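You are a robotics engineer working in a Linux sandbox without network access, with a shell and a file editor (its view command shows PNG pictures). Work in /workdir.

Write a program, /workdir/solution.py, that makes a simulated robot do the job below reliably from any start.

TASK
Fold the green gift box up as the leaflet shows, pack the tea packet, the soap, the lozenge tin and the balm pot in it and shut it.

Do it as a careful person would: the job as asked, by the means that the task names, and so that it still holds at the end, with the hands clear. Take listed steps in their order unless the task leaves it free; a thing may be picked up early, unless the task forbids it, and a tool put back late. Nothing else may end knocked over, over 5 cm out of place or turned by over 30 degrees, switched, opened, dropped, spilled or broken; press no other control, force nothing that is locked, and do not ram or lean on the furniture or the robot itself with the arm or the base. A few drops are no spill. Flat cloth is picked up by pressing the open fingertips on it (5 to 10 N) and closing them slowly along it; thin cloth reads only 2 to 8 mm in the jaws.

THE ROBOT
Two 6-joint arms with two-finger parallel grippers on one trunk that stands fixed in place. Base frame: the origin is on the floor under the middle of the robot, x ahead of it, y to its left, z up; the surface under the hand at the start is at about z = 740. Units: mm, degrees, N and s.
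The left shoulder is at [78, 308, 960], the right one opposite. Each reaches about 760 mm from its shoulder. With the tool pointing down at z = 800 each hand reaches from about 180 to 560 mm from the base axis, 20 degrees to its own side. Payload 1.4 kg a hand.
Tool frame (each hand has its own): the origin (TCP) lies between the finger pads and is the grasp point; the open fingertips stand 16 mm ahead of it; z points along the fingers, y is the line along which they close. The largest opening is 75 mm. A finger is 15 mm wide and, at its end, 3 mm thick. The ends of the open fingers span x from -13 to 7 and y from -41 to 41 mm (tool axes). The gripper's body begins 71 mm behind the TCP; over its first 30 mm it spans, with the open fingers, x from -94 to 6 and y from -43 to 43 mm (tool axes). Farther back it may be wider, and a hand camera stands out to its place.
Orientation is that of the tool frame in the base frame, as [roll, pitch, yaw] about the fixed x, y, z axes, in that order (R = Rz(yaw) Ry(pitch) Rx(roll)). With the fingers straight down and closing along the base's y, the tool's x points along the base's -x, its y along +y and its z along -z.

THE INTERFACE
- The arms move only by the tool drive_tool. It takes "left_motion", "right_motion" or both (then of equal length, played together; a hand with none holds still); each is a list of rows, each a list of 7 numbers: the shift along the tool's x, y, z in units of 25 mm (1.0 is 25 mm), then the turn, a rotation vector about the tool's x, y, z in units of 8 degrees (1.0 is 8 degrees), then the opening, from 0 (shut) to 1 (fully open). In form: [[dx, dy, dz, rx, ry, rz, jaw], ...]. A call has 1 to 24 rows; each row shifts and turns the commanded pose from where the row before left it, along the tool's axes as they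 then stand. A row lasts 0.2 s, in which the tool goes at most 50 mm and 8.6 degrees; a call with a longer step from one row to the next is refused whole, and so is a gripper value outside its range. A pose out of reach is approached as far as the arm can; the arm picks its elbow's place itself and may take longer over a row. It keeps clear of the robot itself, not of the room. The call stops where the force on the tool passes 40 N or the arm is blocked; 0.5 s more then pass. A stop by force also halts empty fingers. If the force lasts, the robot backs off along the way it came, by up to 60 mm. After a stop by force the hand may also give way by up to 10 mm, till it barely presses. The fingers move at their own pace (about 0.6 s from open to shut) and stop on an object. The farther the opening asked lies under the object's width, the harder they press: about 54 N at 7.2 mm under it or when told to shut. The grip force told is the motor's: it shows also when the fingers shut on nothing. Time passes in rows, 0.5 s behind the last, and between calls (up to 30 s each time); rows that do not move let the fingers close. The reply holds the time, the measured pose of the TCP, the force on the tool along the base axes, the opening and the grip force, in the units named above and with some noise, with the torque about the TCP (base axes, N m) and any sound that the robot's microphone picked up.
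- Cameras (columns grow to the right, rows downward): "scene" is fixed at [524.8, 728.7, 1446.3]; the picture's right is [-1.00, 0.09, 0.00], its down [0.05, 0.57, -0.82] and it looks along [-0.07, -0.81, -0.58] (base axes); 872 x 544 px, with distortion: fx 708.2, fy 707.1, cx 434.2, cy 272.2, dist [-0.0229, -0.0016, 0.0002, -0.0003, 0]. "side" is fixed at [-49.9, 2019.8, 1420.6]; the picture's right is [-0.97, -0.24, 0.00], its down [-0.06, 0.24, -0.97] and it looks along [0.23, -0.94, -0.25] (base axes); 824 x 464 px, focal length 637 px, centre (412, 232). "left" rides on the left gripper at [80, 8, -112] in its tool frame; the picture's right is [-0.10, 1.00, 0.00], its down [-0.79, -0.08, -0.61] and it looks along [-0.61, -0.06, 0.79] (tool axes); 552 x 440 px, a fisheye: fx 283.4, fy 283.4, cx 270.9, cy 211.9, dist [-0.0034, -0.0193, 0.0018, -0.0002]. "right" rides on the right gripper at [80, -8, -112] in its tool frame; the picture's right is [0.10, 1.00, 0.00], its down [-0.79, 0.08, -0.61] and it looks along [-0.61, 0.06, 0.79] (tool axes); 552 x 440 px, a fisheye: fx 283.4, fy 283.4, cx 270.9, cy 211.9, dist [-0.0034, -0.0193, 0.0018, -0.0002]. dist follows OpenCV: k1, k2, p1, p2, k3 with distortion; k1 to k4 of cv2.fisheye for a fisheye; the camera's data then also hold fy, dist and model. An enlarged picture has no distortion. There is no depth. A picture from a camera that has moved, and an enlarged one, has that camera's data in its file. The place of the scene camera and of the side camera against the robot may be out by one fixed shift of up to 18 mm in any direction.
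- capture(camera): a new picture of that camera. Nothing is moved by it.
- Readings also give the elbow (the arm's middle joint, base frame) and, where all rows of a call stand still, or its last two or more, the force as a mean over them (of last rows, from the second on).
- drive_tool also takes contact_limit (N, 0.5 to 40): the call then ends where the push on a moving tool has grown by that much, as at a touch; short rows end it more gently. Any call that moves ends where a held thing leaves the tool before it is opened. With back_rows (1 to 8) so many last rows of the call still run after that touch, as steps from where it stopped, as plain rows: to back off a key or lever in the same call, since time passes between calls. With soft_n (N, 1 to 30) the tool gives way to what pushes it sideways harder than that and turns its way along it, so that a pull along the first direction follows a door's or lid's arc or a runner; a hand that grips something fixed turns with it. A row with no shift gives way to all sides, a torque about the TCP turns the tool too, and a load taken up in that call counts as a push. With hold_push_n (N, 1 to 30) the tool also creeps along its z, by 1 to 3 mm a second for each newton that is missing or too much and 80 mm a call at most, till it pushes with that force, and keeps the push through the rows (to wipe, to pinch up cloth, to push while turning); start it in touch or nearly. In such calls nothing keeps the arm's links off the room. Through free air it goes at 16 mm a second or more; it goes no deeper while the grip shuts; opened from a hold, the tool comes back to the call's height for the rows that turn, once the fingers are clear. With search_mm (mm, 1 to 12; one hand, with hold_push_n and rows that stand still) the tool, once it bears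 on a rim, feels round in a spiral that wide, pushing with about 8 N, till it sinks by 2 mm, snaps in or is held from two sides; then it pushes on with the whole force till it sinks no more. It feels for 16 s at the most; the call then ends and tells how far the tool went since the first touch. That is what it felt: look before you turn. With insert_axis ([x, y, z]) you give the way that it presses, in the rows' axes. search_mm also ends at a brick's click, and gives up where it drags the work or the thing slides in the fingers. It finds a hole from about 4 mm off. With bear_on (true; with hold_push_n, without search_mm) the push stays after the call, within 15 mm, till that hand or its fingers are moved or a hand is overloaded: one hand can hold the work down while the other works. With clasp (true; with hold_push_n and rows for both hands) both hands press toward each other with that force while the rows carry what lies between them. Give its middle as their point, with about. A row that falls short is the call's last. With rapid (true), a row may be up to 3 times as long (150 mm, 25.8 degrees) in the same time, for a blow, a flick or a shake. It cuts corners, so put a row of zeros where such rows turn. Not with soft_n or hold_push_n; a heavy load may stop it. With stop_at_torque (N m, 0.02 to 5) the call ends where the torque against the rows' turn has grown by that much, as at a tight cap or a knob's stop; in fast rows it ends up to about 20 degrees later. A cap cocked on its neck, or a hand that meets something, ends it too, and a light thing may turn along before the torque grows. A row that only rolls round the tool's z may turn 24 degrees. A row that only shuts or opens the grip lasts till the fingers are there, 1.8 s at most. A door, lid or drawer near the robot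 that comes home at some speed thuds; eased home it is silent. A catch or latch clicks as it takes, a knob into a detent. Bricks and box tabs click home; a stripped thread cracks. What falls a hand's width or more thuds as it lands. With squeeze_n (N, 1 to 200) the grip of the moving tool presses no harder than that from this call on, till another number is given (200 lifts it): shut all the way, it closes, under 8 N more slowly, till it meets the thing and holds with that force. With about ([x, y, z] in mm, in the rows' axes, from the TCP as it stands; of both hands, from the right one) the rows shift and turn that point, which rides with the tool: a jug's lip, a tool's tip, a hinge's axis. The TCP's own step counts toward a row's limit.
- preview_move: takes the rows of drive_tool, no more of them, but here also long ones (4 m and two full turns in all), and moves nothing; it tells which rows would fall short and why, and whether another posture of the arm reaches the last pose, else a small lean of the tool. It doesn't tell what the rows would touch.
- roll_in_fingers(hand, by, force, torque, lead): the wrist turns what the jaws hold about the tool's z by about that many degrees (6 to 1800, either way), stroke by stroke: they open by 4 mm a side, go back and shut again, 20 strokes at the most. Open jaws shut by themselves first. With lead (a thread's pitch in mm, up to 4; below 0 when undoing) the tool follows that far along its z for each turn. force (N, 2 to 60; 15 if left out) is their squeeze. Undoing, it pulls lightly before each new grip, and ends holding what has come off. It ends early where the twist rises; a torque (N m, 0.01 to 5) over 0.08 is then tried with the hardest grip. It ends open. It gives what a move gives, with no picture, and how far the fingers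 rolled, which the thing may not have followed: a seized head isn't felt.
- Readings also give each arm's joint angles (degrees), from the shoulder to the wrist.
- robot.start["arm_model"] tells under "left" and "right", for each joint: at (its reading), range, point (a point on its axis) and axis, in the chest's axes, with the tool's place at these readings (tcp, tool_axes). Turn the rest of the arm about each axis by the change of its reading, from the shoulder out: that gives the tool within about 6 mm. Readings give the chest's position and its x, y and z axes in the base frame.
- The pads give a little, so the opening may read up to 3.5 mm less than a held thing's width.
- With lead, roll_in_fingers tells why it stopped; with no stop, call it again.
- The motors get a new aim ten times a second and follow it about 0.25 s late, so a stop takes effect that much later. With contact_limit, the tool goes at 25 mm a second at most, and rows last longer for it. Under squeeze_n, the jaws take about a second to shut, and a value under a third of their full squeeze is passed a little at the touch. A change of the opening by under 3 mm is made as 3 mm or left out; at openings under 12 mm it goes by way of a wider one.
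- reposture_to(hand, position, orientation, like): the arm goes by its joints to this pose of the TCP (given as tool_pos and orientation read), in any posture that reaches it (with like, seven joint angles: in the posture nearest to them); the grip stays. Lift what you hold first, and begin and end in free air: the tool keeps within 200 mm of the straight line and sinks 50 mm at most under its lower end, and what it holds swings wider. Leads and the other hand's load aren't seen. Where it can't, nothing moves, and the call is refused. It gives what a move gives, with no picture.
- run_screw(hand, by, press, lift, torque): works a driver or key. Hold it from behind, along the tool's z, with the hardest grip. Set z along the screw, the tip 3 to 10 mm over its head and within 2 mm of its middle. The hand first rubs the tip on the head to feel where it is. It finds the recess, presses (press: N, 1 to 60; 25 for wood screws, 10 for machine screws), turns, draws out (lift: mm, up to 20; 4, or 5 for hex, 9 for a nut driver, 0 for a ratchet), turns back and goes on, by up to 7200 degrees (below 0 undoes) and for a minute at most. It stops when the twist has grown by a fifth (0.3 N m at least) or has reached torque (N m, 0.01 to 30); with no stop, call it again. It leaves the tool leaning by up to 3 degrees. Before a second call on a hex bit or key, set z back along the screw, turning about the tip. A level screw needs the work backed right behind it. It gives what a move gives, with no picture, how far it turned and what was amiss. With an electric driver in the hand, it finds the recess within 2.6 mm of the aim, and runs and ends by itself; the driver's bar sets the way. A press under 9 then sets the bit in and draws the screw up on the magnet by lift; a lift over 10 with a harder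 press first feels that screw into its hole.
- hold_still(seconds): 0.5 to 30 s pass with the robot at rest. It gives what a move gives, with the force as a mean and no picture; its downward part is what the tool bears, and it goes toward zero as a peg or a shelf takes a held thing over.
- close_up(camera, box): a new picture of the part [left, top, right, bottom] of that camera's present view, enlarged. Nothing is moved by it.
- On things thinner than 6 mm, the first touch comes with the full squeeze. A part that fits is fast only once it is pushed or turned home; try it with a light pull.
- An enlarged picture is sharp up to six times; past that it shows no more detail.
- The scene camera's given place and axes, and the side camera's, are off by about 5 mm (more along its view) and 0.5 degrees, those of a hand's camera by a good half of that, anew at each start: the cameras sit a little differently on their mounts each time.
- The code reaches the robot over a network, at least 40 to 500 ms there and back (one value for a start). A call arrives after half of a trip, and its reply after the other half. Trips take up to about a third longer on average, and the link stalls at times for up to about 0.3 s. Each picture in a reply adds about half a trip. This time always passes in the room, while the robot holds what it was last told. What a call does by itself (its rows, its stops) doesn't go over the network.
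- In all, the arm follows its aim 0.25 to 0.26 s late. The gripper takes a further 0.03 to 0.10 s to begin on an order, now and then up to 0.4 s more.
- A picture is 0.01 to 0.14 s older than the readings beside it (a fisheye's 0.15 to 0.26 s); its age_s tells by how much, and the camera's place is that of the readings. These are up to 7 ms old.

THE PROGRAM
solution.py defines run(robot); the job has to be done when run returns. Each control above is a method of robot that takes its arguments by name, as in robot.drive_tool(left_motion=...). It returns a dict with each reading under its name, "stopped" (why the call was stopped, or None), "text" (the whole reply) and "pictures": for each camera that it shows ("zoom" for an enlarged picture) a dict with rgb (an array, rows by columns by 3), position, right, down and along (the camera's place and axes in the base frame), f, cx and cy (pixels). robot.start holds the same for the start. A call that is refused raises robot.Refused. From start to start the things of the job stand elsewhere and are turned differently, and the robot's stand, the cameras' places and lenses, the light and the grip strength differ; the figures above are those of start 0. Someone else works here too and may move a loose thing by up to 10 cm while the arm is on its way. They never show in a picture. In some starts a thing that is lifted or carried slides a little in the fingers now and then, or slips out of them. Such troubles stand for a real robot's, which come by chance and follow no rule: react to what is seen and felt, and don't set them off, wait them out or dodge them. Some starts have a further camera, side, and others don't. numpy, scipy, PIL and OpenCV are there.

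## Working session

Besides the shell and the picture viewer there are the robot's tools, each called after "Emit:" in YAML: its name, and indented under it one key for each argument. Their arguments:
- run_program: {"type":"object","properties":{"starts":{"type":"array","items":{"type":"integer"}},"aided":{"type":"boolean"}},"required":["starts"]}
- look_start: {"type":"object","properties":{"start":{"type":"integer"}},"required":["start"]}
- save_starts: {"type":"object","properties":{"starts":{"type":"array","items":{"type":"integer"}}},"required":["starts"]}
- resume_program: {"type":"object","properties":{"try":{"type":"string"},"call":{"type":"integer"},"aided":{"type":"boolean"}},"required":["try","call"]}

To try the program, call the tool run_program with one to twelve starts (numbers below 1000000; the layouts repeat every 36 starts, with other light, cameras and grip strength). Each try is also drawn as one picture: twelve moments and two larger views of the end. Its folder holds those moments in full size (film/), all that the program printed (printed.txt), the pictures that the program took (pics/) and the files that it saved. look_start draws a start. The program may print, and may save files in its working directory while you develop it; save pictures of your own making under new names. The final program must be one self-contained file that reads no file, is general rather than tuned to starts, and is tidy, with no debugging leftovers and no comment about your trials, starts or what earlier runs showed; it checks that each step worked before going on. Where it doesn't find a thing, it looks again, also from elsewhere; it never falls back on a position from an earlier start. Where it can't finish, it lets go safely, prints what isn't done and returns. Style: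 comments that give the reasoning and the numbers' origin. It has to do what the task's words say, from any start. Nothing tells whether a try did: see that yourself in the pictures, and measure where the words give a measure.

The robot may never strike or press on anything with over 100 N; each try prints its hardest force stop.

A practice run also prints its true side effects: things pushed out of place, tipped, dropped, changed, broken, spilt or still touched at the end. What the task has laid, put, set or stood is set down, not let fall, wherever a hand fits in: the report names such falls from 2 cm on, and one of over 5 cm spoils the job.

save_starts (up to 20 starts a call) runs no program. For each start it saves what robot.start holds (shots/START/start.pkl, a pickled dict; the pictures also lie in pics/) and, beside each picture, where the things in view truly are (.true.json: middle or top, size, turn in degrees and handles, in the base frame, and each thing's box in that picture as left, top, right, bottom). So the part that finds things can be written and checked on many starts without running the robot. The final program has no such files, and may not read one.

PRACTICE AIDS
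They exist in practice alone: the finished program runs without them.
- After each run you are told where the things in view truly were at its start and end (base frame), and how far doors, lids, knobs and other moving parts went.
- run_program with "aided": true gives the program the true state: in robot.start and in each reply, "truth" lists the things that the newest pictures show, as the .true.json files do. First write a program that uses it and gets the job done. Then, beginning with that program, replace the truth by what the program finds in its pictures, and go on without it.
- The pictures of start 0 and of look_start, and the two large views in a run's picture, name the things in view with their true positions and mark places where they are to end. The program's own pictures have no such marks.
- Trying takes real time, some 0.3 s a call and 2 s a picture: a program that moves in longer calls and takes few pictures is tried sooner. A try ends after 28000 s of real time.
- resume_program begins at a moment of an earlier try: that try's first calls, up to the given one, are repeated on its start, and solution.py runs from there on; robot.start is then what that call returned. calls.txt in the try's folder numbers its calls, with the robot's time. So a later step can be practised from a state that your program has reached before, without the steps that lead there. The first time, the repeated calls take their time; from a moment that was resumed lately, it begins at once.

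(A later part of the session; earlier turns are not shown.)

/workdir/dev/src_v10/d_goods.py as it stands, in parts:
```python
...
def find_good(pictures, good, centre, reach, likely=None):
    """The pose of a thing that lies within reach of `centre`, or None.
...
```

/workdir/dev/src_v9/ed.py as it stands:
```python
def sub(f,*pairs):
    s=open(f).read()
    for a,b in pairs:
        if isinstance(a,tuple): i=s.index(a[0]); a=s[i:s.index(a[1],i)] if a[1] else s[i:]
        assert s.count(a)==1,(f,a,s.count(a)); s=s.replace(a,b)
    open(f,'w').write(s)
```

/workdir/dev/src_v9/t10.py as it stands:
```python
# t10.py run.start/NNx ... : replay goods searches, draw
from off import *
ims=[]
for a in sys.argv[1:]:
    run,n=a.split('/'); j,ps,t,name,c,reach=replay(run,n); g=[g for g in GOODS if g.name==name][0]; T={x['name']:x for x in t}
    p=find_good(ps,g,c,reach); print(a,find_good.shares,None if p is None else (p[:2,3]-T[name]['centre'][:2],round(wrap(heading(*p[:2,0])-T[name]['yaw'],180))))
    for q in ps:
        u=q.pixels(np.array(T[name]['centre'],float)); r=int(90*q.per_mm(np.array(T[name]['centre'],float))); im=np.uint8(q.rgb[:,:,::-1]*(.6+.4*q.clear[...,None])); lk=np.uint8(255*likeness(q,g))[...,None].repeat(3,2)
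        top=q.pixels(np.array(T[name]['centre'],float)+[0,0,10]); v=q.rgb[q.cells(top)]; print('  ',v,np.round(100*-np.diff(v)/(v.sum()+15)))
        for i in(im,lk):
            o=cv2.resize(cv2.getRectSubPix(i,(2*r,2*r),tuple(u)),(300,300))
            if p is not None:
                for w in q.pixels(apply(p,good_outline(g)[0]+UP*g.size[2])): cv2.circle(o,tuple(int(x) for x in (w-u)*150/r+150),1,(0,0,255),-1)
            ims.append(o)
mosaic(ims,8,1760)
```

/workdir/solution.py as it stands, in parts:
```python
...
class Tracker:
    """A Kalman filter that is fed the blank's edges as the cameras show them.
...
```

```bash
cd /workdir/src; cat g_job.py; sed -n 405,441p c_see.py; sed -n 95,115p d_goods.py; cat z_dev.py
```

```text
# --------------------------------------------------------------------------
# Packing, and the whole job
# --------------------------------------------------------------------------

# A way to pack a thing: the hand and its tilt, which of the thing's
# axes the fingers close along, and the thing's turn in the box.
Grip = namedtuple("Grip", "arm tilt axis yaw")


def grip_way(good, grip):
    """The open hand about a thing, in the thing's axes, 4 mm above its foot."""
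    closing = np.eye(3)[grip.axis]
    ahead = np.cross(closing, UP)
    return Way(hand(4 * UP - 5 * ahead, closing, down(ahead, grip.tilt)), good.size[grip.axis] + 18)


def place_of(good, yaw):
    """Where to aim a thing, which comes to lie about 2.5 mm nearer to the robot."""
    return shift(*good.place, HALF) @ shift(-2.5, 0, 0) @ turn(UP * yaw)


def pick_turn(good, pose, grip):
    """The best way round to take a thing that lies at a pose, and the slack that leaves."""
    length, width, _ = good.size
    feet = np.array([pose @ turn(UP * yaw) for yaw in range(0, 360, 180 if length > width else 15)])
    arm, way = grip.arm, grip_way(good, grip)
    slack = np.minimum(arm.slack(feet @ way.pose), arm.slack(feet @ lifted(way, 40).pose))
    best = (np.minimum(slack, 25) - np.abs(arm.posture(feet @ way.pose)[:, 5]) / 20).argmax()
    return feet[best], slack[best]


class Job(Folder):
    def packing_plans(self, good):
        """The grips with which a thing can be taken, and what putting it in then needs."""
        # Past 30 degrees the hand's camera would come down on the box's side.
        grips = [Grip(arm, tilt, axis, yaw) for axis in (1, 0) if good.size[axis] + 18 <= WIDE
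                 for tilt in (15, 22, 8, 30) for arm in (self.right, self.left) for yaw in (0, 180)]
        # Held by its ends a thing leaves the fingers little room in the box: a last resort.
        slacks = [min(pick_turn(good, self.lying[good.name], grip)[1], 8 if grip.axis else -8) for grip in grips]
        return {grip: {grip.arm: [lifted(placed(place_of(good, grip.yaw), grip_way(good, grip)), height)
                                  for height in (0, 90)]}
                for grip, slack in zip(grips, slacks) if slack == max(slacks)}

    def see_good(self, good, arm, near, reach):
        """A thing's pose from a hand's picture and the scene camera's, or None."""
        around = near + np.array(corners(*[(-reach - 40, reach + 40)] * 2, [0]))
        pictures = self.box.capture(arm), self.box.close_up(around)
        return find_good([self.box.mask_walls(picture, near + 10 * UP) for picture in pictures], good, near, reach)

    def inspect(self, good, grip):
        """Look at a thing from right above, in case it has been moved; gives its pose."""
        # If anything goes wrong from here on, the thing has to be searched for.
        foot, _ = pick_turn(good, self.lying.pop(good.name), grip)
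        self.go(grip.arm, lifted(placed(foot, grip_way(good, grip)._replace(jaw=WIDE)), 70))
        seen = self.see_good(good, grip.arm, foot[:3, 3], 30)
        if seen is None:
            raise Setback(f"the {good.name} is not where it was")
        return seen

    def take(self, good, seen, grip):
        """Grip a thing, looking once more on the way down; gives its pose."""
        rig, arm, way, width = self.rig, grip.arm, grip_way(good, grip), good.size[grip.axis]
        foot, slack = pick_turn(good, seen, grip)
        if slack < -22:   # the margin that is kept for the elbow
            raise Setback(f"the {good.name} lies out of this hand's reach")
        height = 30
        if np.abs(apply(inv(self.box.pose), foot[:3, 3])[:2]).max() < 130:   # in the box or right beside it
            height, way = WALL + 10, way._replace(jaw=width + 12)
        wide = lifted(placed(foot, way._replace(jaw=WIDE)), height)
        rig.move(arm, *rig.route(arm, wide, wide.pose[2, 3] + 5), speed=15)
        rig.settle(arm)
        # The hand's own picture alone, since only that shares the hand's errors.
        picture = self.box.mask_walls(self.box.capture(arm), foot[:3, 3] + 10 * UP)
        foot, share = fit_depth(picture, good, foot)
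        if share < 0.3:
            raise Setback(f"the {good.name} is not between the fingers")
        rig.move(arm, placed(foot, lifted(way, height)), placed(foot, lifted(way, 24)), speed=12)
        rig.settle(arm)
        rig.move(arm, placed(foot, way), speed=6)
        if (arm.pose - arm.way.pose)[2, 3] > 9:
            raise Setback(f"a finger has landed on something beside the {good.name}")
        rig.move(arm, placed(foot, way._replace(jaw=0)), squeeze_n=good.squeeze)
        if not width - 6 < arm.width < width + 4:
            raise Setback(f"the fingers missed the {good.name}")
        return foot

    def bring(self, arm, way):
        """Carry a held thing to above a way point of the base frame, well clear of the walls."""
        height = TABLE + WALL + 50
        self.rig.move(arm, *self.rig.route(arm, lifted(way, height - apply(way.pose, TIP)[2]), height + TIP[2]),
                      speed=30, holding=True)

    def set_down(self, arm, way, width):
        """Lower a held thing until it bears, at a way point of the base frame, and let go."""
        rig = self.rig
        rig.settle(arm, holding=True)
        rig.move(arm, lifted(way, 24), speed=14, holding=True)
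        rig.settle(arm, holding=True)
        rig.move(arm, way, way._replace(force=-2 * UP), speed=6, holding=True)
        # The fingers open only 4 mm a side, to stay clear of the walls and the other goods.
        free = Way(arm.pose, width + 9)
        rig.move(arm, free, free, free, lifted(free, WALL), speed=15)
        rig.move(arm, lifted(free._replace(jaw=WIDE), 90))

    def transfer(self, good, seen, grip):
        """Take a thing and set it down at its place in the box; gives its new pose, or None."""
        box, arm, width = self.box, grip.arm, good.size[grip.axis]
        held = grip_way(good, grip)._replace(jaw=0)
        taken, inside = placed(self.take(good, seen, grip), held), placed(place_of(good, grip.yaw), held)
        try:
            self.bring(arm, placed(box.pose, inside))
            if not self.glance(arm):
                raise Setback("the box is not where it was")
            self.bring(arm, placed(box.pose, inside))
            self.set_down(arm, placed(box.pose, inside), width)
        except Setback:
            if arm.jaw == 0 and arm.width > width - 6:   # still held: never let it fall
                self.bring(arm, taken)
                self.set_down(arm, taken, width)
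            raise
        box.expect_place(doubt=3)
        self.look(arm)
        return self.see_good(good, arm, self.at(*good.place, HALF), 30)

    def pack(self, good, leeway):
        """Put a thing in the box, and note it as packed once it is seen to lie right."""
        if good.name not in self.lying:
            self.locate(good)
        waiting = [good] + [other for other in GOODS if other is not good and other.name in self.lying]
        grip = self.arrange(*map(self.packing_plans, waiting))
        self.park(self.other(grip.arm))
        seen = self.inspect(good, grip)
        if not fits_place(good, inv(self.box.pose) @ seen, leeway):
            seen = self.transfer(good, seen, grip)
        if seen is not None:
            if fits_place(good, inv(self.box.pose) @ seen, leeway):
                self.packed.add(good.name)
            else:
                self.lying[good.name] = seen

    def raise_flap(self, fold, least, tilt, hold):
        """Bring a side or a wing to stand by itself at `least` degrees."""
        def action():
            if self.box.angle(fold) < 50:
                self.pinch(fold, 135)
            else:
                self.flatten(fold, tilt, hold)

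        self.achieve(lambda: self.box.angle(fold) >= least, action, 12)

    def lift_flap(self, fold, least):
        """Bring a flap to `least` degrees and not far beyond."""
        self.achieve(lambda: self.flap(fold)[1] >= least,
                     lambda: self.pinch(fold, 2 * max(least + 3, self.flap(fold)[1] + 10)), 12)

    def pair(self, flap):
        """A pair of flaps, the right one first unless the trunk is in the way of that."""
        # Once the far flap stands, the blank can go farther off.
        return [f"right {flap}", f"left {flap}"][::1 if self.at(*PANELS[f"right {flap}"].hinge)[0] > 260 else -1]

    def fold_sides(self):
        # The flat ears keep a side from being laid over any farther than gives 85 degrees.
        for fold in self.pair("side"):
            self.raise_flap(fold, 79, 24, 8)

    def fold_ears(self, ends=("front", "back")):
        # A front ear has to end in the slit of the double wall; a back ear that
        # stands out would jam the back wall.
        for end in ends:
            least, hold, release = (76, 2, 92) if end == "front" else (84, 12, 106)
            for fold in (f"right {end} ear", f"left {end} ear"):
                self.achieve(lambda: self.box.angle(fold) >= least, lambda: self.fold_ear(fold, hold, release), 5)

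    def fold_front(self):
        box = self.box
        if box.locked:
            return
        if box.angle("front") < 10:
            self.lift_flap("inner", 50)
            self.achieve(lambda: box.angle("top") >= 40 and self.flap("inner")[1] >= 88, self.crease_top, 4)
        self.lift_flap("front", 38)
        self.achieve(lambda: box.angle("front") > 80 and self.rig.clicks >= 2, self.roll_front, 6)
        for fold, angle in TRAY.items():
            box.expect(fold, angle, 0.3)
        box.locked.update(TRAY)

    def fold_lid_flaps(self):
        # The wings have to lean in to miss the sides. The tuck is left springy:
        # pressing on the front wall from inside, it is what keeps the lid shut.
        for _ in range(2):   # once more for what the hand has brushed
            for fold in self.pair("wing"):
                self.raise_flap(fold, 90, 4, 1)
            self.lift_flap("tuck", 50)
        self.fold_ears(["back"])
        self.achieve(lambda: self.box.angle("back") >= 24, self.crease_back, 3)

    def pack_goods(self):
        for good in GOODS:
            leeways = iter(range(7))   # the margins of safety are given up before the job is
            self.achieve(lambda: good.name in self.packed, lambda: self.pack(good, next(leeways)), 7)

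    def shut(self):
        self.achieve(lambda: self.box.angle("back") > 78 and self.box.angle("back") + self.box.angle("lid") > 174,
                     self.shut_lid, 4)
        for arm in self.rig.arms:
            self.park(arm)

    def steps(self):
        return [("find the blank and the goods", self.survey),
                ("fold the sides up", self.fold_sides),
                ("fold the ears in", self.fold_ears),
                ("fold the front wall and lock its tabs", self.fold_front),
                ("fold the lid's flaps", self.fold_lid_flaps),
                ("pack the goods", self.pack_goods),
                ("shut the box", self.shut)]


def fits_place(good, pose, leeway):
    """Whether a thing (box's axes) lies on the base, clear of the others' places and of the lid's flaps."""
    outline = apply(pose, good_outline(good)[0])[:, :2]
    return (pose[2, 3] < 12 and (np.abs(outline) - leeway < (73, 62)).all()
            and (np.abs(outline - good.place) - leeway < np.divide(good.size[:2], 2) + (10, 8)).all())


                np.bincount(owners, np.abs(offset) < 1.2, len(NAMES)))

    def learn(self, pictures):
        """Learn from pictures. False, with nothing changed, where they do not fit the blank."""
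        for picture in pictures:
            picture.map_edges()
            if picture.arm:
                self.forget(self.ARMS[picture.arm.name] + 6, np.zeros(6), self.PLAY)
        self.latest = pictures
        state, spread = self.state, self.spread
        best, trials = (-np.inf, state, spread), [(outcome, set()) for outcome in self.outcomes]
        self.agreement = 0, 0
        for outcome, doubted in trials:
            self.state, self.spread = state.copy(), spread.copy()
            for fold in {*outcome, *doubted}:
                self.expect(fold, outcome.get(fold), 35 if fold in doubted else 3)
            expected = self.state.copy()
            after, shown, found = self.fit(pictures)
            # One edge of a flap may line up with another by chance, so a fold
            # that is far from where it should be has to explain more.
            surprise = np.abs(self.state - expected)[self.ANGLES].max() / 4 + 2 * len(doubted)
            score = found.sum() - 0.2 * shown.sum() - surprise
            if score > best[0] and found.sum() >= max(25, 0.55 * shown.sum()):
                best = score, self.state, after
                self.agreement = int(found.sum()), int(shown.sum())
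            # A panel whose edges are missing is not where it was thought to be.
            missing = {fold for fold, n, k in zip(FOLDS, shown[1:], found[1:])
                       if n >= 8 and k < 0.45 * n} & self.loose - self.locked
            if missing - doubted and found.sum() > 0.3 * shown.sum():
                trials.append((outcome, doubted | missing))
        score, self.state, self.spread = best
        self.place_cameras(*pictures)
        if score > -np.inf:
            self.outcomes = [{}]
        return score > -np.inf


        at = picture.pixels(grid + UP * good.size[2] / 2)
        plan += picture.sample(like * picture.clear, at)
        seen += picture.sample(np.float32(picture.clear), at)
    # A patch of the thing's size stands out; a large cloth of its colour does not.
    patch = cv2.blur(plan / seen, (9, 9)) - 1.3 * cv2.blur(plan / seen, (31, 31))
    patch[np.linalg.norm(grid - centre, axis=2) > reach] = -1
    fits = []
    while len(fits) < 9 and patch.max() > 0.1:
        spot = grid[np.unravel_index(patch.argmax(), patch.shape)]
        patch[np.linalg.norm(grid - spot, axis=2) < 45] = -1
        fits += [fit_good(pictures, likes, good, shift(*spot[:2], level)) for level in LEVELS]
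    pose, _ = max((fit for fit in fits if fit[1] > 0.25), key=merit, default=(None, 0))
    find_good.shares = [round(float(f[1]), 2) for f in fits]
    return pose


def find_border(pictures, mix, points, angles, gaps):
    """The straight line on the table at which its wood ends, as (nx, ny, 0, -distance); or None.

    The wood is the higher in that `mix` of the colours' logarithms. The line's
    normal has one of the angles, and one of the gaps parts it from the points.
import pickle,base64,zlib,traceback,time
np.set_printoptions(precision=1,suppress=True,linewidth=200)
LOG=open('log.txt','w')
def log(*a): print(*a,file=LOG); LOG.flush()
class Proxy:
    def __init__(s,robot,n=0): s.robot=robot; s.start=robot.start; s.truth=robot.start.get('truth'); s.n=n; s.t=0; s.stops=''
    def __getattr__(s,name):
        if name=='Refused': return s.robot.Refused
        def call(**kw):
            s.n+=1; r=getattr(s.robot,name)(**kw); s.truth=r.get('truth',s.truth); s.t=r.get('t',s.t)
            if name=='drive_tool':
                odd=[l[:250] for l in r['text'].split('\n') if not l.startswith(('t:','left_','right_','chest','left joints','right joints','stops so far'))]
                if odd: log(s.n,' NOTE',*[re.sub(r' \(the readings.*|out of reach, approached as far as the arm can: |\(1 is at the shoulder\)|the force on the tool passed its limit','',o) for o in odd],*(['J',*np.int32(r[('left' if 'left hand' in odd[0] else 'right')+'_joint angles'])[[0,1,3,4,5,6]]] if re.search('limit|reach',odd[0]) else []))
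            return r
        return call
def fmt(a): return ' '.join(f'{SHORT[f]}:{v:.0f}' for f,v in a.items() if abs(v)>1.5)
LAST={}
def changed(a):
    d={f:v for f,v in a.items() if abs(v-LAST.get(f,0))>1.4}; LAST.update(d); return ' '.join(f'{SHORT[f]}:{v:.0f}' for f,v in d.items())
def truth_text():
    t=JOB.rig.robot.truth
    if not t: return ''
    b=true_box(t); tl=[x['tilt'] for x in t if x['name']=='green gift box']
    return '| '+(' '.join(f'{v:.0f}' for v in b)+(f' tilt{tl[0]}' if tl[0]>1 else '') if b is not None else '')+' '+changed(true_angles(t))+tab(true_angles(t))
def tab(t):
    a,b,c=(t.get(k,0) for k in('front','top','inner'))
    return ' TAB %.1f %.2f'%(-75.6-48.4*cos(a)-6*cos(a+b)-49.4*cos(a+b+c),48.4*sin(a)+6*sin(a+b)+49.4*sin(a+b+c)) if a+b+c>250 and not JOB.box.locked else ''
def snapshot(name,pts=None):
    p=JOB.box.close_up(JOB.box.outline() if pts is None else pts); cv2.imwrite(f's{JOB.rig.robot.n:04d}_{name.split()[0]}.jpg',np.uint8(p.rgb[:,:,::-1]))
def note(tag,snap=False,arm=None):
    arms=arm if isinstance(arm,tuple) else (arm or JOB.right,)
    if snap and SNAPS: snapshot(tag,apply(arms[0].pose,TIP)+np.array(corners((-70,70),(-70,70),(-10,70))))
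    elif TRUTH: JOB.rig.robot.close_up(camera='scene',box=near_box(apply(arms[0].pose,TIP)))
    out=[]
    for a in arms:
        tip=abs(a.way.at[2]-16)<.1; at=pad(np.sign(round(a.way.at[1],1)),a.width) if tip else TIP; B=inv(JOB.box.pose); i=lambda v:','.join(f'{x:.0f}' for x in v)
        out.append(f'{a.name[0]}[{i(apply(B@a.pose,at))}] lag[{i(apply(B@a.way.pose,a.way.at if tip else TIP)-apply(B@a.pose,at))}] F[{i(B[:3,:3]@a.force)}] w{a.width:.0f}/{a.grip:.0f} e{a.joints[2]:.0f}')
    log(JOB.rig.robot.n,tag,*out,truth_text())
SNAPS=True; TRUTH=False
def near_box(p):
    w=Picture(JOB.rig.robot.start['pictures']['scene']); JOB.box.place_cameras(w); u,v=w.pixels(p); return [int(u-50),int(v-40),int(u+50),int(v+40)]
def dump(job):
    r=job.rig.robot; job.rig.robot=None; s=dict(n=r.n,start={k:v for k,v in r.start.items() if k not in('pictures','truth')},clicks=job.rig.clicks,
        cams={k:{**{a:b for a,b in v.items() if a!='rgb'},'shape':v['rgb'].shape} for k,v in r.start['pictures'].items()},
        arms=[a.__dict__|{'way':tuple(a.way)} for a in job.rig.arms],box={k:v for k,v in job.box.__dict__.items() if k not in('rig','latest')},
        job={k:v for k,v in job.__dict__.items() if k not in('rig','left','right','box')}); job.rig.robot=r
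    return pickle.dumps(s)
def pack_pictures(pictures): return [({k:v for k,v in p.data.items() if k!='rgb'},cv2.imencode('.jpg',np.uint8(p.rgb),[cv2.IMWRITE_JPEG_QUALITY,96,cv2.IMWRITE_JPEG_SAMPLING_FACTOR,cv2.IMWRITE_JPEG_SAMPLING_FACTOR_444])[1],p.arm and p.arm.name) for p in pictures]
_learn=Tracker.learn
def learn(self,pictures):
    st=dump(JOB); s0=self.state.copy(); ok=_learn(self,pictures); r=JOB.rig.robot
    pickle.dump((st,pack_pictures(pictures),r.truth),open(f'k{r.n:04d}.pk','wb'))
    err=''
    if r.truth:
        b=true_box(r.truth); ta=true_angles(r.truth); d={f:self.angle(f)-v for f,v in ta.items() if abs(self.angle(f)-v)>(10 if f in('top','inner') else 4.5)}
        if d: err+=' ERR '+fmt(d)
        if b is not None and (np.hypot(*(self.state[:2]-b[:2]))>18 or abs(wrap(self.state[2]-b[2]))>3): err+=f' PLACE {b}'
    log(r.n,' look',''.join(p.arm.name[0] if p.arm else 's' for p in pictures),'' if ok else 'FAILED','%d/%d'%self.agreement,' '.join(f'{v:.0f}' for v in self.state[:3]%[1e9,-1e9,360]),err,'#',fmt({f:self.angle(f) for f in FOLDS}))
    return ok
Tracker.learn=learn
_find_good=find_good
def find_good(pictures,good,centre,reach,*a):
    p=_find_good(pictures,good,centre,reach,*a); r=JOB.rig.robot; t={t['name']:t for t in r.truth or []}.get(good.name); e=''
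    pickle.dump((dump(JOB),pack_pictures(pictures),r.truth,good.name,centre,reach),open(f'g{r.n:04d}{good.name[0]}.pk','wb'))
    if t and p is not None:
        d=p[:2,3]-t['centre'][:2]; y=wrap(heading(*p[:2,0])-t['yaw'],180)*(good.size[0]>50); e=f'{d} {y:.0f}'+' ERR'*int(np.hypot(*d)>16 or abs(y)>8)
    log(r.n,' look',good.name,reach,find_good.shares,'FAILED' if p is None else e); return p
def traced(cls,name):
    f=getattr(cls,name)
    def g(self,*a):
        n=self.rig.robot.n; open(f'ck_{n}.pk','wb').write(dump(JOB)); tag=name+''.join(' '+(SHORT.get(x,x) if isinstance(x,str) else x.name if isinstance(x,Good) else '%d,%d,%d'%(*x[:2,3],heading(*x[:2,0])%360)) for x in a[:1])
        try: r=f(self,*a)
        except Trouble as e: log(n,tag,'!!',str(e)[:45]); raise
        log(n,tag,truth_text() or '~ '+changed({f:self.box.angle(f) for f in FOLDS})); return r
    setattr(cls,name,g)
for _n in 'slide carry pinch flatten fold_ear crease_top roll_front press_tabs crease_back shut_lid pack'.split(): traced(Job,_n)
def run(robot):
    global JOB,print
    import builtins; _p=builtins.print; print=lambda *a,**k: _p(*a,**k) if k else None
    if CHECK:
        s=pickle.loads(zlib.decompress(base64.b64decode(CHECK))); JOB=restore(s,Proxy(robot,s['n']))
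    else: JOB=Job(Proxy(robot))
    t0=time.time()
    try: script(JOB)
    except Trouble as e: log('TROUBLE',e)
    except Exception: log(traceback.format_exc())
    log('end',JOB.rig.robot.n,JOB.rig.robot.t,'real',round(time.time()-t0))
VERBOSE=SPLIT=False; SNAP_AT=()
_play=Bench.play
def play(self,arm,*ways,**o):
    import sys
    f=sys._getframe(1); tag=f'{f.f_code.co_name[:5]}{f.f_lineno-f.f_code.co_firstlineno}'
    for part in ([[w] for w in ways] if SPLIT and tag in SPLIT else [ways]):
        _play(self,arm,*part,**o)
        if VERBOSE is True or VERBOSE and tag in VERBOSE: note(tag,tag in SNAP_AT,arm)
Bench.play=play
```

```bash
cd /workdir/src; python3 - <<'E'
from ed import sub
sub('c_see.py',("        self.agreement = 0, 0\n",""),("                self.agreement = int(found.sum()), int(shown.sum())\n",""))
sub('d_goods.py',("    find_good.shares = [round(float(f[1]), 2) for f in fits]\n",""))
E
cat y_draw.py | cut -c1-260; cat off.py | cut -c1-260; cat mk; cat full.py; cat t21.py; cat t22.py
```

```text
def overlay(tr, pic, scale=1.5):
    im=cv2.resize(np.uint8(pic.rgb[:,:,::-1]),None,fx=scale,fy=scale,interpolation=cv2.INTER_CUBIC).copy()
    cs,_=cv2.findContours(pic.clear,cv2.RETR_LIST,cv2.CHAIN_APPROX_SIMPLE)
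    cv2.drawContours(im,[np.int32(c*scale) for c in cs],-1,(255,128,0),1)
    p,al,_=tr.edges(pic); at,n=pic.edge_pixels(p,al)
    if not hasattr(pic,'distances'): pic.map_edges()
    d,seen=pic.edge_distance(at,n)
    if seen.any():
        off,i,o=pic.steepest_fall(pic.green,at[seen],n[seen],2); ok=(i>5)&(o<.5*i)&(np.abs(off)<1.2)
        for u,k in zip(at[seen],ok): cv2.circle(im,tuple(int(v) for v in (u+.5)*scale),2,(0,255,255) if k else (0,0,255),-1)
    return im
TRUE={'front':'front wall','top':'wall top','inner':'inner wall','back':'back wall','tuck':'lid flap','right wing':'right lid wing','left wing':'left lid wing'}
SHORT={f:(''.join(w[0] for w in f.split()) if ' ' in f else f[:3]) for f in FOLDS}
def true_box(truth):
    th={t['name']:t for t in truth}; b=th.get('green gift box')
    if b is None: return None
    A=[(0,0)];B=[b['centre'][:2]]
    for n,p in [('front wall',(0,-75.6)),('right side',(86.3,0)),('left side',(-86.3,0)),('back wall',(0,75.6))]:
        if 'green gift box '+n in th: A.append(p); B.append(th['green gift box '+n]['pivot'][:2])
    A=np.array(A,float);B=np.array(B,float); a=A-A.mean(0); bb=B-B.mean(0)
    y0=np.radians(b['yaw']); w=15000
    yaw=np.degrees(np.arctan2((a[:,0]*bb[:,1]-a[:,1]*bb[:,0]).sum()+w*np.sin(y0),(a*bb).sum()+w*np.cos(y0)))
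    return np.r_[B.mean(0)-turn(UP*yaw)[:2,:2]@A.mean(0),yaw%360]
def true_angles(truth):
    th={t['name']:t for t in truth}
    return {f:th['green gift box '+TRUE.get(f,f)]['now'] for f in FOLDS if 'green gift box '+TRUE.get(f,f) in th}
def restore(s,robot):
    robot.start={**s['start'],'pictures':{k:{**v,'rgb':np.zeros(v['shape'],'u1')} for k,v in s['cams'].items()}}
    job=Job(robot)
    for a,d in zip(job.rig.arms,s['arms']): a.__dict__.update(d); a.way=Way(*a.way)
    job.box.__dict__.update(s['box']); job.__dict__.update(s['job']); job.rig.clicks=s.get('clicks',0); job.packed=set(job.packed)
    return job
import glob,pickle,os,sys,time,json
for _f in sorted(glob.glob('/workdir/src/[a-y]_*.py')): exec(compile(open(_f).read(),_f,'exec'))
np.set_printoptions(precision=1,suppress=True,linewidth=200)
def load(f):
    k=pickle.load(open(f+'.pkl','rb')); k['cam']['rgb']=cv2.imread(f+'.png')[:,:,::-1].copy(); return k
class Fake:
    def __init__(s,start): s.start=start
def shot(i):
    st=pickle.load(open(f'/workdir/shots/{i}/start.pkl','rb')); th={}
    for f in glob.glob(f'/workdir/shots/{i}/pics/*.true.json'):
        for t in json.load(open(f))['things']: th.setdefault(t['name'],t)
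    return st,list(th.values())
def mosaic(ims,cols=3,W=1700):
    w=W//cols; ims=[cv2.resize(i,(w,int(w*i.shape[0]/i.shape[1])),interpolation=cv2.INTER_AREA) for i in ims]; H=max(i.shape[0] for i in ims)
    ims=[np.pad(i,((0,H-i.shape[0]),(0,0),(0,0))) for i in ims]
    while len(ims)%cols: ims.append(ims[0]*0)
    cv2.imwrite('/tmp/a.png',np.vstack([np.hstack(ims[i:i+cols]) for i in range(0,len(ims),cols)]))
def replay(run,n):
    d=pickle.load(open(glob.glob(f'/workdir/runs/{run.replace(".","_start")}/'+(f'k{int(n):04d}' if str(n).isdigit() else f'g{int(n[:-1]):04d}{n[-1]}')+'.pk')[0],'rb'))
    j=restore(pickle.loads(d[0]),Fake(None))
    return (j,[j.box.prepare({**p,'rgb':cv2.imdecode(e,1)},a and getattr(j,a)) for p,e,a in d[1]],*d[2:])
def plan_view(p):
    x,y=np.meshgrid(np.arange(50,850,2.5),np.arange(300,-700,-2.5)); return np.uint8(p.sample(p.rgb*(.4+.6*p.clear[...,None]).astype('f4'),p.pixels(np.stack([x,y,x*0+TABLE],-1))))[:,:,::-1].copy()
#!/usr/bin/env python3
# mk script.py [run# mark] -> solution.py (dev build)
import sys,glob,base64,zlib,pickle,py_compile
s=''.join(open(f).read() for f in sorted(glob.glob('/workdir/src/[a-z]_*.py')))+open('/workdir/src/'+sys.argv[1]).read()
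ck=None
if len(sys.argv)>2:
    m=sys.argv[3]; f=glob.glob(f'/workdir/runs/{sys.argv[2].replace(".","_start")}/'+(f'k{int(m[1:]):04d}.pk' if m[0]=='k' else f'ck_{m}.pk'))[0]; b=open(f,'rb').read(); b=pickle.loads(b)[0] if m[0]=='k' else b; ck=base64.b64encode(zlib.compress(b)).decode(); print('resume',f.split('/')[-2],pickle.loads(b)['n'])
open('/workdir/solution.py','w').write(s+f'\nCHECK={ck!r}\n'); py_compile.compile('/workdir/solution.py',doraise=True)
FIRST,LAST_STEP=0,7
def script(j):
    for what,step in j.steps()[FIRST:LAST_STEP]:
        step()
        if step==j.survey: log(j.rig.robot.n,'room',[(round(heading(*l[:2])),round(l[3])) for l in (*j.rims,*j.bounds)])
# plan-only walk through all steps on the saved starts
exec(open('off.py').read())
class Stop(Exception): pass
_arr=Bench.arrange
def arrange(self,*needs):
    t=time.time(); self.moved=''; k=_arr(self,*needs); s=self.slack(self.box.pose[None],needs[0][k])[0]
    raise Stop(f'{s:.0f}{self.moved}'+(f'{k[0].name[0]}{k[1]}.{k[2]}' if isinstance(k,tuple) else ''))
Bench.arrange=arrange
def mv(self,goal,*a): self.box.expect_place(goal); self.moved+='>(%d,%d,%d)'%tuple(self.box.state[:3]%[1e9,-1e9,360])
Bench.slide=Bench.carry=mv
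for n in('park','view','look'): setattr(Bench,n,lambda *a,**k:None)
exec(os.environ.get('X',''))
for i in sys.argv[1:]:
    d='/workdir/runs/'+i.replace('.','_start'); f=min(glob.glob(d+'/ck_*.pk'),key=lambda f:int(f.split('_')[-1][:-3])); j=restore(pickle.load(open(f,'rb')),Fake(None)); j.board=None; out=[]; t0=time.time()
    exec(os.environ.get('Y',''))
    def do(tag,f,*a,**ang):
        try: f(*a)
        except Stop as e: out.append(f'{tag}:{e}')
        for k,v in ang.items(): j.box.expect(k.replace('_',' '),v)
    for s in[p.split()[0] for p in j.pair('side')]: do(s[0]+'s',j.pinch,s+' side',135,**{s+'_side':60}); do('f',j.flatten,s+' side',24,1,**{s+'_side':84})
    for e in('right front','left front','right back','left back'): do('ear',j.fold_ear,e+' ear',1,90,**{e+' ear':88})
    do('inn',j.pinch,'inner',100,inner=45,top=10); do('top',j.crease_top,top=50); do('fro',j.pinch,'front',90,front=45); do('roll',j.roll_front,**TRAY); do('tab',j.press_tabs)
    for s in[p.split()[0] for p in j.pair('wing')]: do(s[0]+'w',j.pinch,s+' wing',135,**{s+'_wing':60}); do('f',j.flatten,s+' wing',4,1,**{s+'_wing':98})
    do('tuc',j.pinch,'tuck',110,tuck=55); do('tip',j.crease_back,back=32)
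    for g in GOODS: do(g.name[0],j.pack,g,0); del j.lying[g.name]
    do('shut',j.shut_lid)
    print(i,[(round(heading(*l[:2])),round(l[3])) for l in (*j.rims,*j.bounds)],*[o for o in out if '>' in o or int(re.search(r':(-?\d+)',o)[1])<6 or o[1]==':' and o[0]!='f'],f'{time.time()-t0:.0f}s',flush=True)
from off import *
from collections import Counter
D=pickle.load(open('/workdir/runs/074_start56/prev.pk','rb'))
C=Counter(re.sub(r'[-\d.]+','#',r)[:230] for q,r in D)
for k,v in C.most_common(6): print(v,k.replace('\n','|'))
print([r for q,r in D if 'body' in r][0][:500])
```

```bash
cd /workdir/src; cat >> y_draw.py <<'E'
_fit0,_learn0,_fitg0,_findg0=Tracker.fit,Tracker.learn,fit_good,find_good
def _fit(self,pictures):
    r=_fit0(self,pictures); _FITS.append((self.state,int(r[2].sum()),int(r[1].sum()))); return r
def _learn1(self,pictures):
    _FITS.clear(); ok=_learn0(self,pictures); self.agreement=next((f[1:] for f in _FITS if ok and f[0] is self.state),(0,0)); return ok
_FITS=[]; Tracker.fit,Tracker.learn=_fit,_learn1; SHARES=[]
def fit_good(*a):
    r=_fitg0(*a); SHARES.append(round(float(r[1]),2)); return r
def find_good(*a):
    SHARES.clear(); return _findg0(*a)
E
sed -i 's/find_good\.shares/SHARES/g' z_dev.py t4.py t10.py; ./mkfinal; cp ../solution.py ../dev/final_v10.py; grep -n "agreement\|\.shares" ../solution.py; python3 -m pyflakes ../solution.py 2>&1 | head
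```

```text
1976 ../solution.py
python3.13: No module named pyflakes
```

Emit:
run_program:
  starts: [100,101,102,103,105,106,107,108,109,110,111,112]

```text
start 100: the program ran to its end; ended at 1299 s after 758 calls; force stops 0; side effects: none; picture: runs/082_start100/film.png
truly, at the start (base frame, mm): green gift box middle [457.0, -244.0, 741.0], turned 179.0 degrees; tea packet middle [484.0, 14.0, 758.0], turned -86.0 degrees; green gift box inside top [457.0, -245.0, 742.0], turned 179.0 degrees; soap middle [480.0, 110.0, 758.0], turned -86.0 degrees; lozenge tin middle [564.0, 113.0, 757.0], turned -86.0 degrees; balm pot middle [568.0, 17.0, 757.0], turned -88.0 degrees; green gift box right front ear middle [348.0, -141.0, 741.0], turned to -0.0 degrees (shut 90.0, open 0.0); green gift box right side middle [346.0, -242.0, 741.0], turned to 0.0 degrees (shut 90.0, open 0.0); green gift box front wall middle [458.0, -144.0, 741.0], turned to -0.0 degrees (shut 90.0, open 0.0); green gift box wall top middle [459.0, -117.0, 741.0], turned to -0.0 degrees (shut 90.0, open 0.0); green gift box inner wall middle [459.0, -90.0, 741.0], turned to -0.0 degrees (shut 90.0, open 0.0); goods board middle [524.0, 63.0, 744.0], turned -88.0 degrees; green gift box right back ear middle [345.0, -342.0, 741.0], turned to 0.0 degrees (shut 90.0, open 0.0); green gift box back wall middle [455.0, -344.0, 741.0], turned to -0.0 degrees (shut 90.0, open 0.0); green gift box left front ear middle [569.0, -144.0, 741.0], turned to -0.0 degrees (shut 90.0, open 0.0); green gift box left side middle [567.0, -246.0, 741.0], turned to 0.0 degrees (shut 90.0, open 0.0)
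truly, at the end (base frame, mm): green gift box middle [417.0, -138.0, 741.0], turned -179.0 degrees; tea packet middle [391.0, -169.0, 752.0], turned -177.0 degrees; green gift box inside top [417.0, -139.0, 742.0], turned -179.0 degrees; soap middle [457.0, -105.0, 752.0], turned -6.0 degrees; lozenge tin middle [381.0, -112.0, 751.0], turned 1.0 degrees; balm pot middle [449.0, -161.0, 752.0], turned -57.0 degrees; green gift box right back ear middle [359.0, -212.0, 765.0], turned to 89.5 degrees (shut 90.0, open 0.0); green gift box back wall middle [419.0, -214.0, 766.0], turned to 87.6 degrees (shut 90.0, open 0.0); green gift box right lid wing middle [338.0, -143.0, 769.0], turned to 97.0 degrees (shut 90.0, open 0.0); green gift box left back ear middle [479.0, -209.0, 766.0], turned to 89.4 degrees (shut 90.0, open 0.0); green gift box right side middle [331.0, -140.0, 766.0], turned to 89.7 degrees (shut 90.0, open 0.0); green gift box lid middle [418.0, -144.0, 787.0], turned to 94.4 degrees (shut 90.0, open 0.0); green gift box left lid wing middle [498.0, -140.0, 769.0], turned to 96.3 degrees (shut 90.0, open 0.0); green gift box left side middle [504.0, -136.0, 766.0], turned to 89.6 degrees (shut 90.0, open 0.0); green gift box right front ear middle [359.0, -66.0, 766.0], turned to 89.6 degrees (shut 90.0, open 0.0); green gift box wall top middle [416.0, -65.0, 790.0], turned to 83.5 degrees (shut 90.0, open 0.0)
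truly, parts that move: green gift box right front ear turns from 90 (shut) to 0 (open) degrees: -0 at the start, -11.6 to 160.2 on the way, 89.6 at the end; green gift box right side turns from 90 (shut) to 0 (open) degrees: 0 at the start, 0 to 141.4 on the way, 89.7 at the end; green gift box front wall turns from 90 (shut) to 0 (open) degrees: -0 at the start, -0.1 to 104.8 on the way, 89.5 at the end; green gift box wall top turns from 90 (shut) to 0 (open) degrees: -0 at the start, -0 to 102 on the way, 83.5 at the end; green gift box inner wall turns from 90 (shut) to 0 (open) degrees: -0 at the start, -0 to 108.1 on the way, 95.5 at the end; green gift box right back ear turns from 90 (shut) to 0 (open) degrees: 0 at the start, -11.6 to 160.9 on the way, 89.5 at the end; green gift box back wall turns from 90 (shut) to 0 (open) degrees: -0 at the start, -0.3 to 90.5 on the way, 87.6 at the end; green gift box left front ear turns from 90 (shut) to 0 (open) degrees: -0 at the start, -7.6 to 156.9 on the way, 89.6 at the end
Trying again: the box had to be searched for
The box is folded, packed and shut.

start 101: the program ran to its end; ended at 966 s after 631 calls; force stops 0; side effects: none; picture: runs/082_start101/film.png
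truly, at the start (base frame, mm): green gift box middle [424.0, -239.0, 741.0], turned -174.0 degrees; tea packet middle [441.0, 32.0, 758.0], turned -73.0 degrees; green gift box inside top [424.0, -240.0, 742.0], turned -174.0 degrees; soap middle [416.0, 125.0, 758.0], turned -73.0 degrees; lozenge tin middle [497.0, 147.0, 757.0], turned -73.0 degrees; balm pot middle [523.0, 54.0, 757.0], turned -75.0 degrees; green gift box right front ear middle [303.0, -149.0, 741.0], turned to -0.0 degrees (shut 90.0, open 0.0); green gift box right side middle [314.0, -251.0, 741.0], turned to 0.0 degrees (shut 90.0, open 0.0); green gift box front wall middle [413.0, -139.0, 741.0], turned to -0.0 degrees (shut 90.0, open 0.0); green gift box wall top middle [410.0, -112.0, 741.0], turned to -0.0 degrees (shut 90.0, open 0.0); green gift box inner wall middle [407.0, -86.0, 741.0], turned to -0.0 degrees (shut 90.0, open 0.0); green gift box right back ear middle [325.0, -349.0, 741.0], turned to 0.0 degrees (shut 90.0, open 0.0); green gift box back wall middle [435.0, -338.0, 741.0], turned to -0.0 degrees (shut 90.0, open 0.0); green gift box left front ear middle [523.0, -125.0, 741.0], turned to -0.0 degrees (shut 90.0, open 0.0); green gift box left side middle [534.0, -226.0, 741.0], turned to 0.0 degrees (shut 90.0, open 0.0); green gift box right lid wing middle [346.0, -447.0, 741.0], turned to 0.0 degrees (shut 90.0, open 0.0)
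truly, at the end (base frame, mm): green gift box middle [389.0, -147.0, 741.0], turned 177.0 degrees; tea packet middle [362.0, -178.0, 752.0], turned 177.0 degrees; green gift box inside top [389.0, -149.0, 742.0], turned 177.0 degrees; soap middle [426.0, -126.0, 752.0], turned 177.0 degrees; lozenge tin middle [356.0, -122.0, 751.0], turned -2.0 degrees; balm pot middle [427.0, -184.0, 752.0], turned -112.0 degrees; green gift box right back ear middle [326.0, -217.0, 765.0], turned to 89.6 degrees (shut 90.0, open 0.0); green gift box back wall middle [385.0, -224.0, 766.0], turned to 87.7 degrees (shut 90.0, open 0.0); green gift box left back ear middle [445.0, -222.0, 766.0], turned to 90.5 degrees (shut 90.0, open 0.0); green gift box lid middle [388.0, -153.0, 787.0], turned to 94.4 degrees (shut 90.0, open 0.0); green gift box right lid wing middle [308.0, -147.0, 768.0], turned to 96.1 degrees (shut 90.0, open 0.0); green gift box right side middle [302.0, -143.0, 766.0], turned to 89.8 degrees (shut 90.0, open 0.0); green gift box left lid wing middle [469.0, -155.0, 768.0], turned to 95.4 degrees (shut 90.0, open 0.0); goods board middle [469.0, 89.0, 744.0], turned -75.0 degrees; green gift box left side middle [475.0, -151.0, 766.0], turned to 89.6 degrees (shut 90.0, open 0.0); green gift box wall top middle [392.0, -74.0, 790.0], turned to 83.7 degrees (shut 90.0, open 0.0)
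truly, parts that move: green gift box right front ear turns from 90 (shut) to 0 (open) degrees: -0 at the start, -20.9 to 160.4 on the way, 89.6 at the end; green gift box right side turns from 90 (shut) to 0 (open) degrees: 0 at the start, 0 to 144.8 on the way, 89.8 at the end; green gift box front wall turns from 90 (shut) to 0 (open) degrees: -0 at the start, -0.5 to 90.5 on the way, 89.4 at the end; green gift box wall top turns from 90 (shut) to 0 (open) degrees: -0 at the start, -0 to 104.1 on the way, 83.7 at the end; green gift box inner wall turns from 90 (shut) to 0 (open) degrees: -0 at the start, -0 to 104.3 on the way, 95.4 at the end; green gift box right back ear turns from 90 (shut) to 0 (open) degrees: 0 at the start, -20.9 to 160.4 on the way, 89.6 at the end; green gift box back wall turns from 90 (shut) to 0 (open) degrees: -0 at the start, -0.5 to 90.5 on the way, 87.7 at the end; green gift box left front ear turns from 90 (shut) to 0 (open) degrees: -0 at the start, -17.3 to 160.1 on the way, 89.6 at the end
The box is folded, packed and shut.

start 102: the program ran to its end; ended at 1078 s after 717 calls; force stops 0; side effects: none; picture: runs/082_start102/film.png
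truly, at the start (base frame, mm): green gift box middle [431.0, -247.0, 741.0], turned -165.0 degrees; tea packet middle [436.0, 3.0, 758.0], turned -93.0 degrees; green gift box inside top [432.0, -249.0, 742.0], turned -165.0 degrees; soap middle [444.0, 98.0, 758.0], turned -93.0 degrees; lozenge tin middle [528.0, 91.0, 757.0], turned -93.0 degrees; balm pot middle [519.0, -4.0, 757.0], turned -95.0 degrees; green gift box right front ear middle [298.0, -178.0, 741.0], turned to -0.0 degrees (shut 90.0, open 0.0); green gift box front wall middle [405.0, -151.0, 741.0], turned to -0.0 degrees (shut 90.0, open 0.0); green gift box wall top middle [398.0, -125.0, 741.0], turned to -0.0 degrees (shut 90.0, open 0.0); green gift box inner wall middle [390.0, -99.0, 741.0], turned to -0.0 degrees (shut 90.0, open 0.0); green gift box right side middle [325.0, -277.0, 741.0], turned to 0.0 degrees (shut 90.0, open 0.0); green gift box left front ear middle [511.0, -119.0, 741.0], turned to -0.0 degrees (shut 90.0, open 0.0); green gift box left side middle [538.0, -218.0, 741.0], turned to 0.0 degrees (shut 90.0, open 0.0); green gift box right back ear middle [351.0, -372.0, 741.0], turned to 0.0 degrees (shut 90.0, open 0.0); green gift box back wall middle [458.0, -344.0, 741.0], turned to -0.0 degrees (shut 90.0, open 0.0); goods board middle [482.0, 47.0, 744.0], turned -95.0 degrees
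truly, at the end (base frame, mm): green gift box middle [383.0, -161.0, 741.0], turned 179.0 degrees; tea packet middle [358.0, -191.0, 752.0], turned 178.0 degrees; green gift box inside top [383.0, -162.0, 742.0], turned 179.0 degrees; soap middle [422.0, -139.0, 752.0], turned 179.0 degrees; lozenge tin middle [347.0, -134.0, 751.0], turned -2.0 degrees; balm pot middle [417.0, -195.0, 752.0], turned -127.0 degrees; green gift box right back ear middle [322.0, -232.0, 765.0], turned to 89.5 degrees (shut 90.0, open 0.0); green gift box back wall middle [381.0, -237.0, 766.0], turned to 87.7 degrees (shut 90.0, open 0.0); green gift box left back ear middle [441.0, -235.0, 766.0], turned to 89.7 degrees (shut 90.0, open 0.0); green gift box right lid wing middle [303.0, -162.0, 768.0], turned to 96.5 degrees (shut 90.0, open 0.0); green gift box lid middle [383.0, -167.0, 787.0], turned to 94.9 degrees (shut 90.0, open 0.0); green gift box right side middle [297.0, -158.0, 766.0], turned to 89.8 degrees (shut 90.0, open 0.0); green gift box left lid wing middle [464.0, -167.0, 768.0], turned to 95.7 degrees (shut 90.0, open 0.0); green gift box left side middle [470.0, -163.0, 766.0], turned to 89.6 degrees (shut 90.0, open 0.0); green gift box wall top middle [385.0, -88.0, 790.0], turned to 82.6 degrees (shut 90.0, open 0.0); green gift box right front ear middle [328.0, -86.0, 766.0], turned to 89.6 degrees (shut 90.0, open 0.0)
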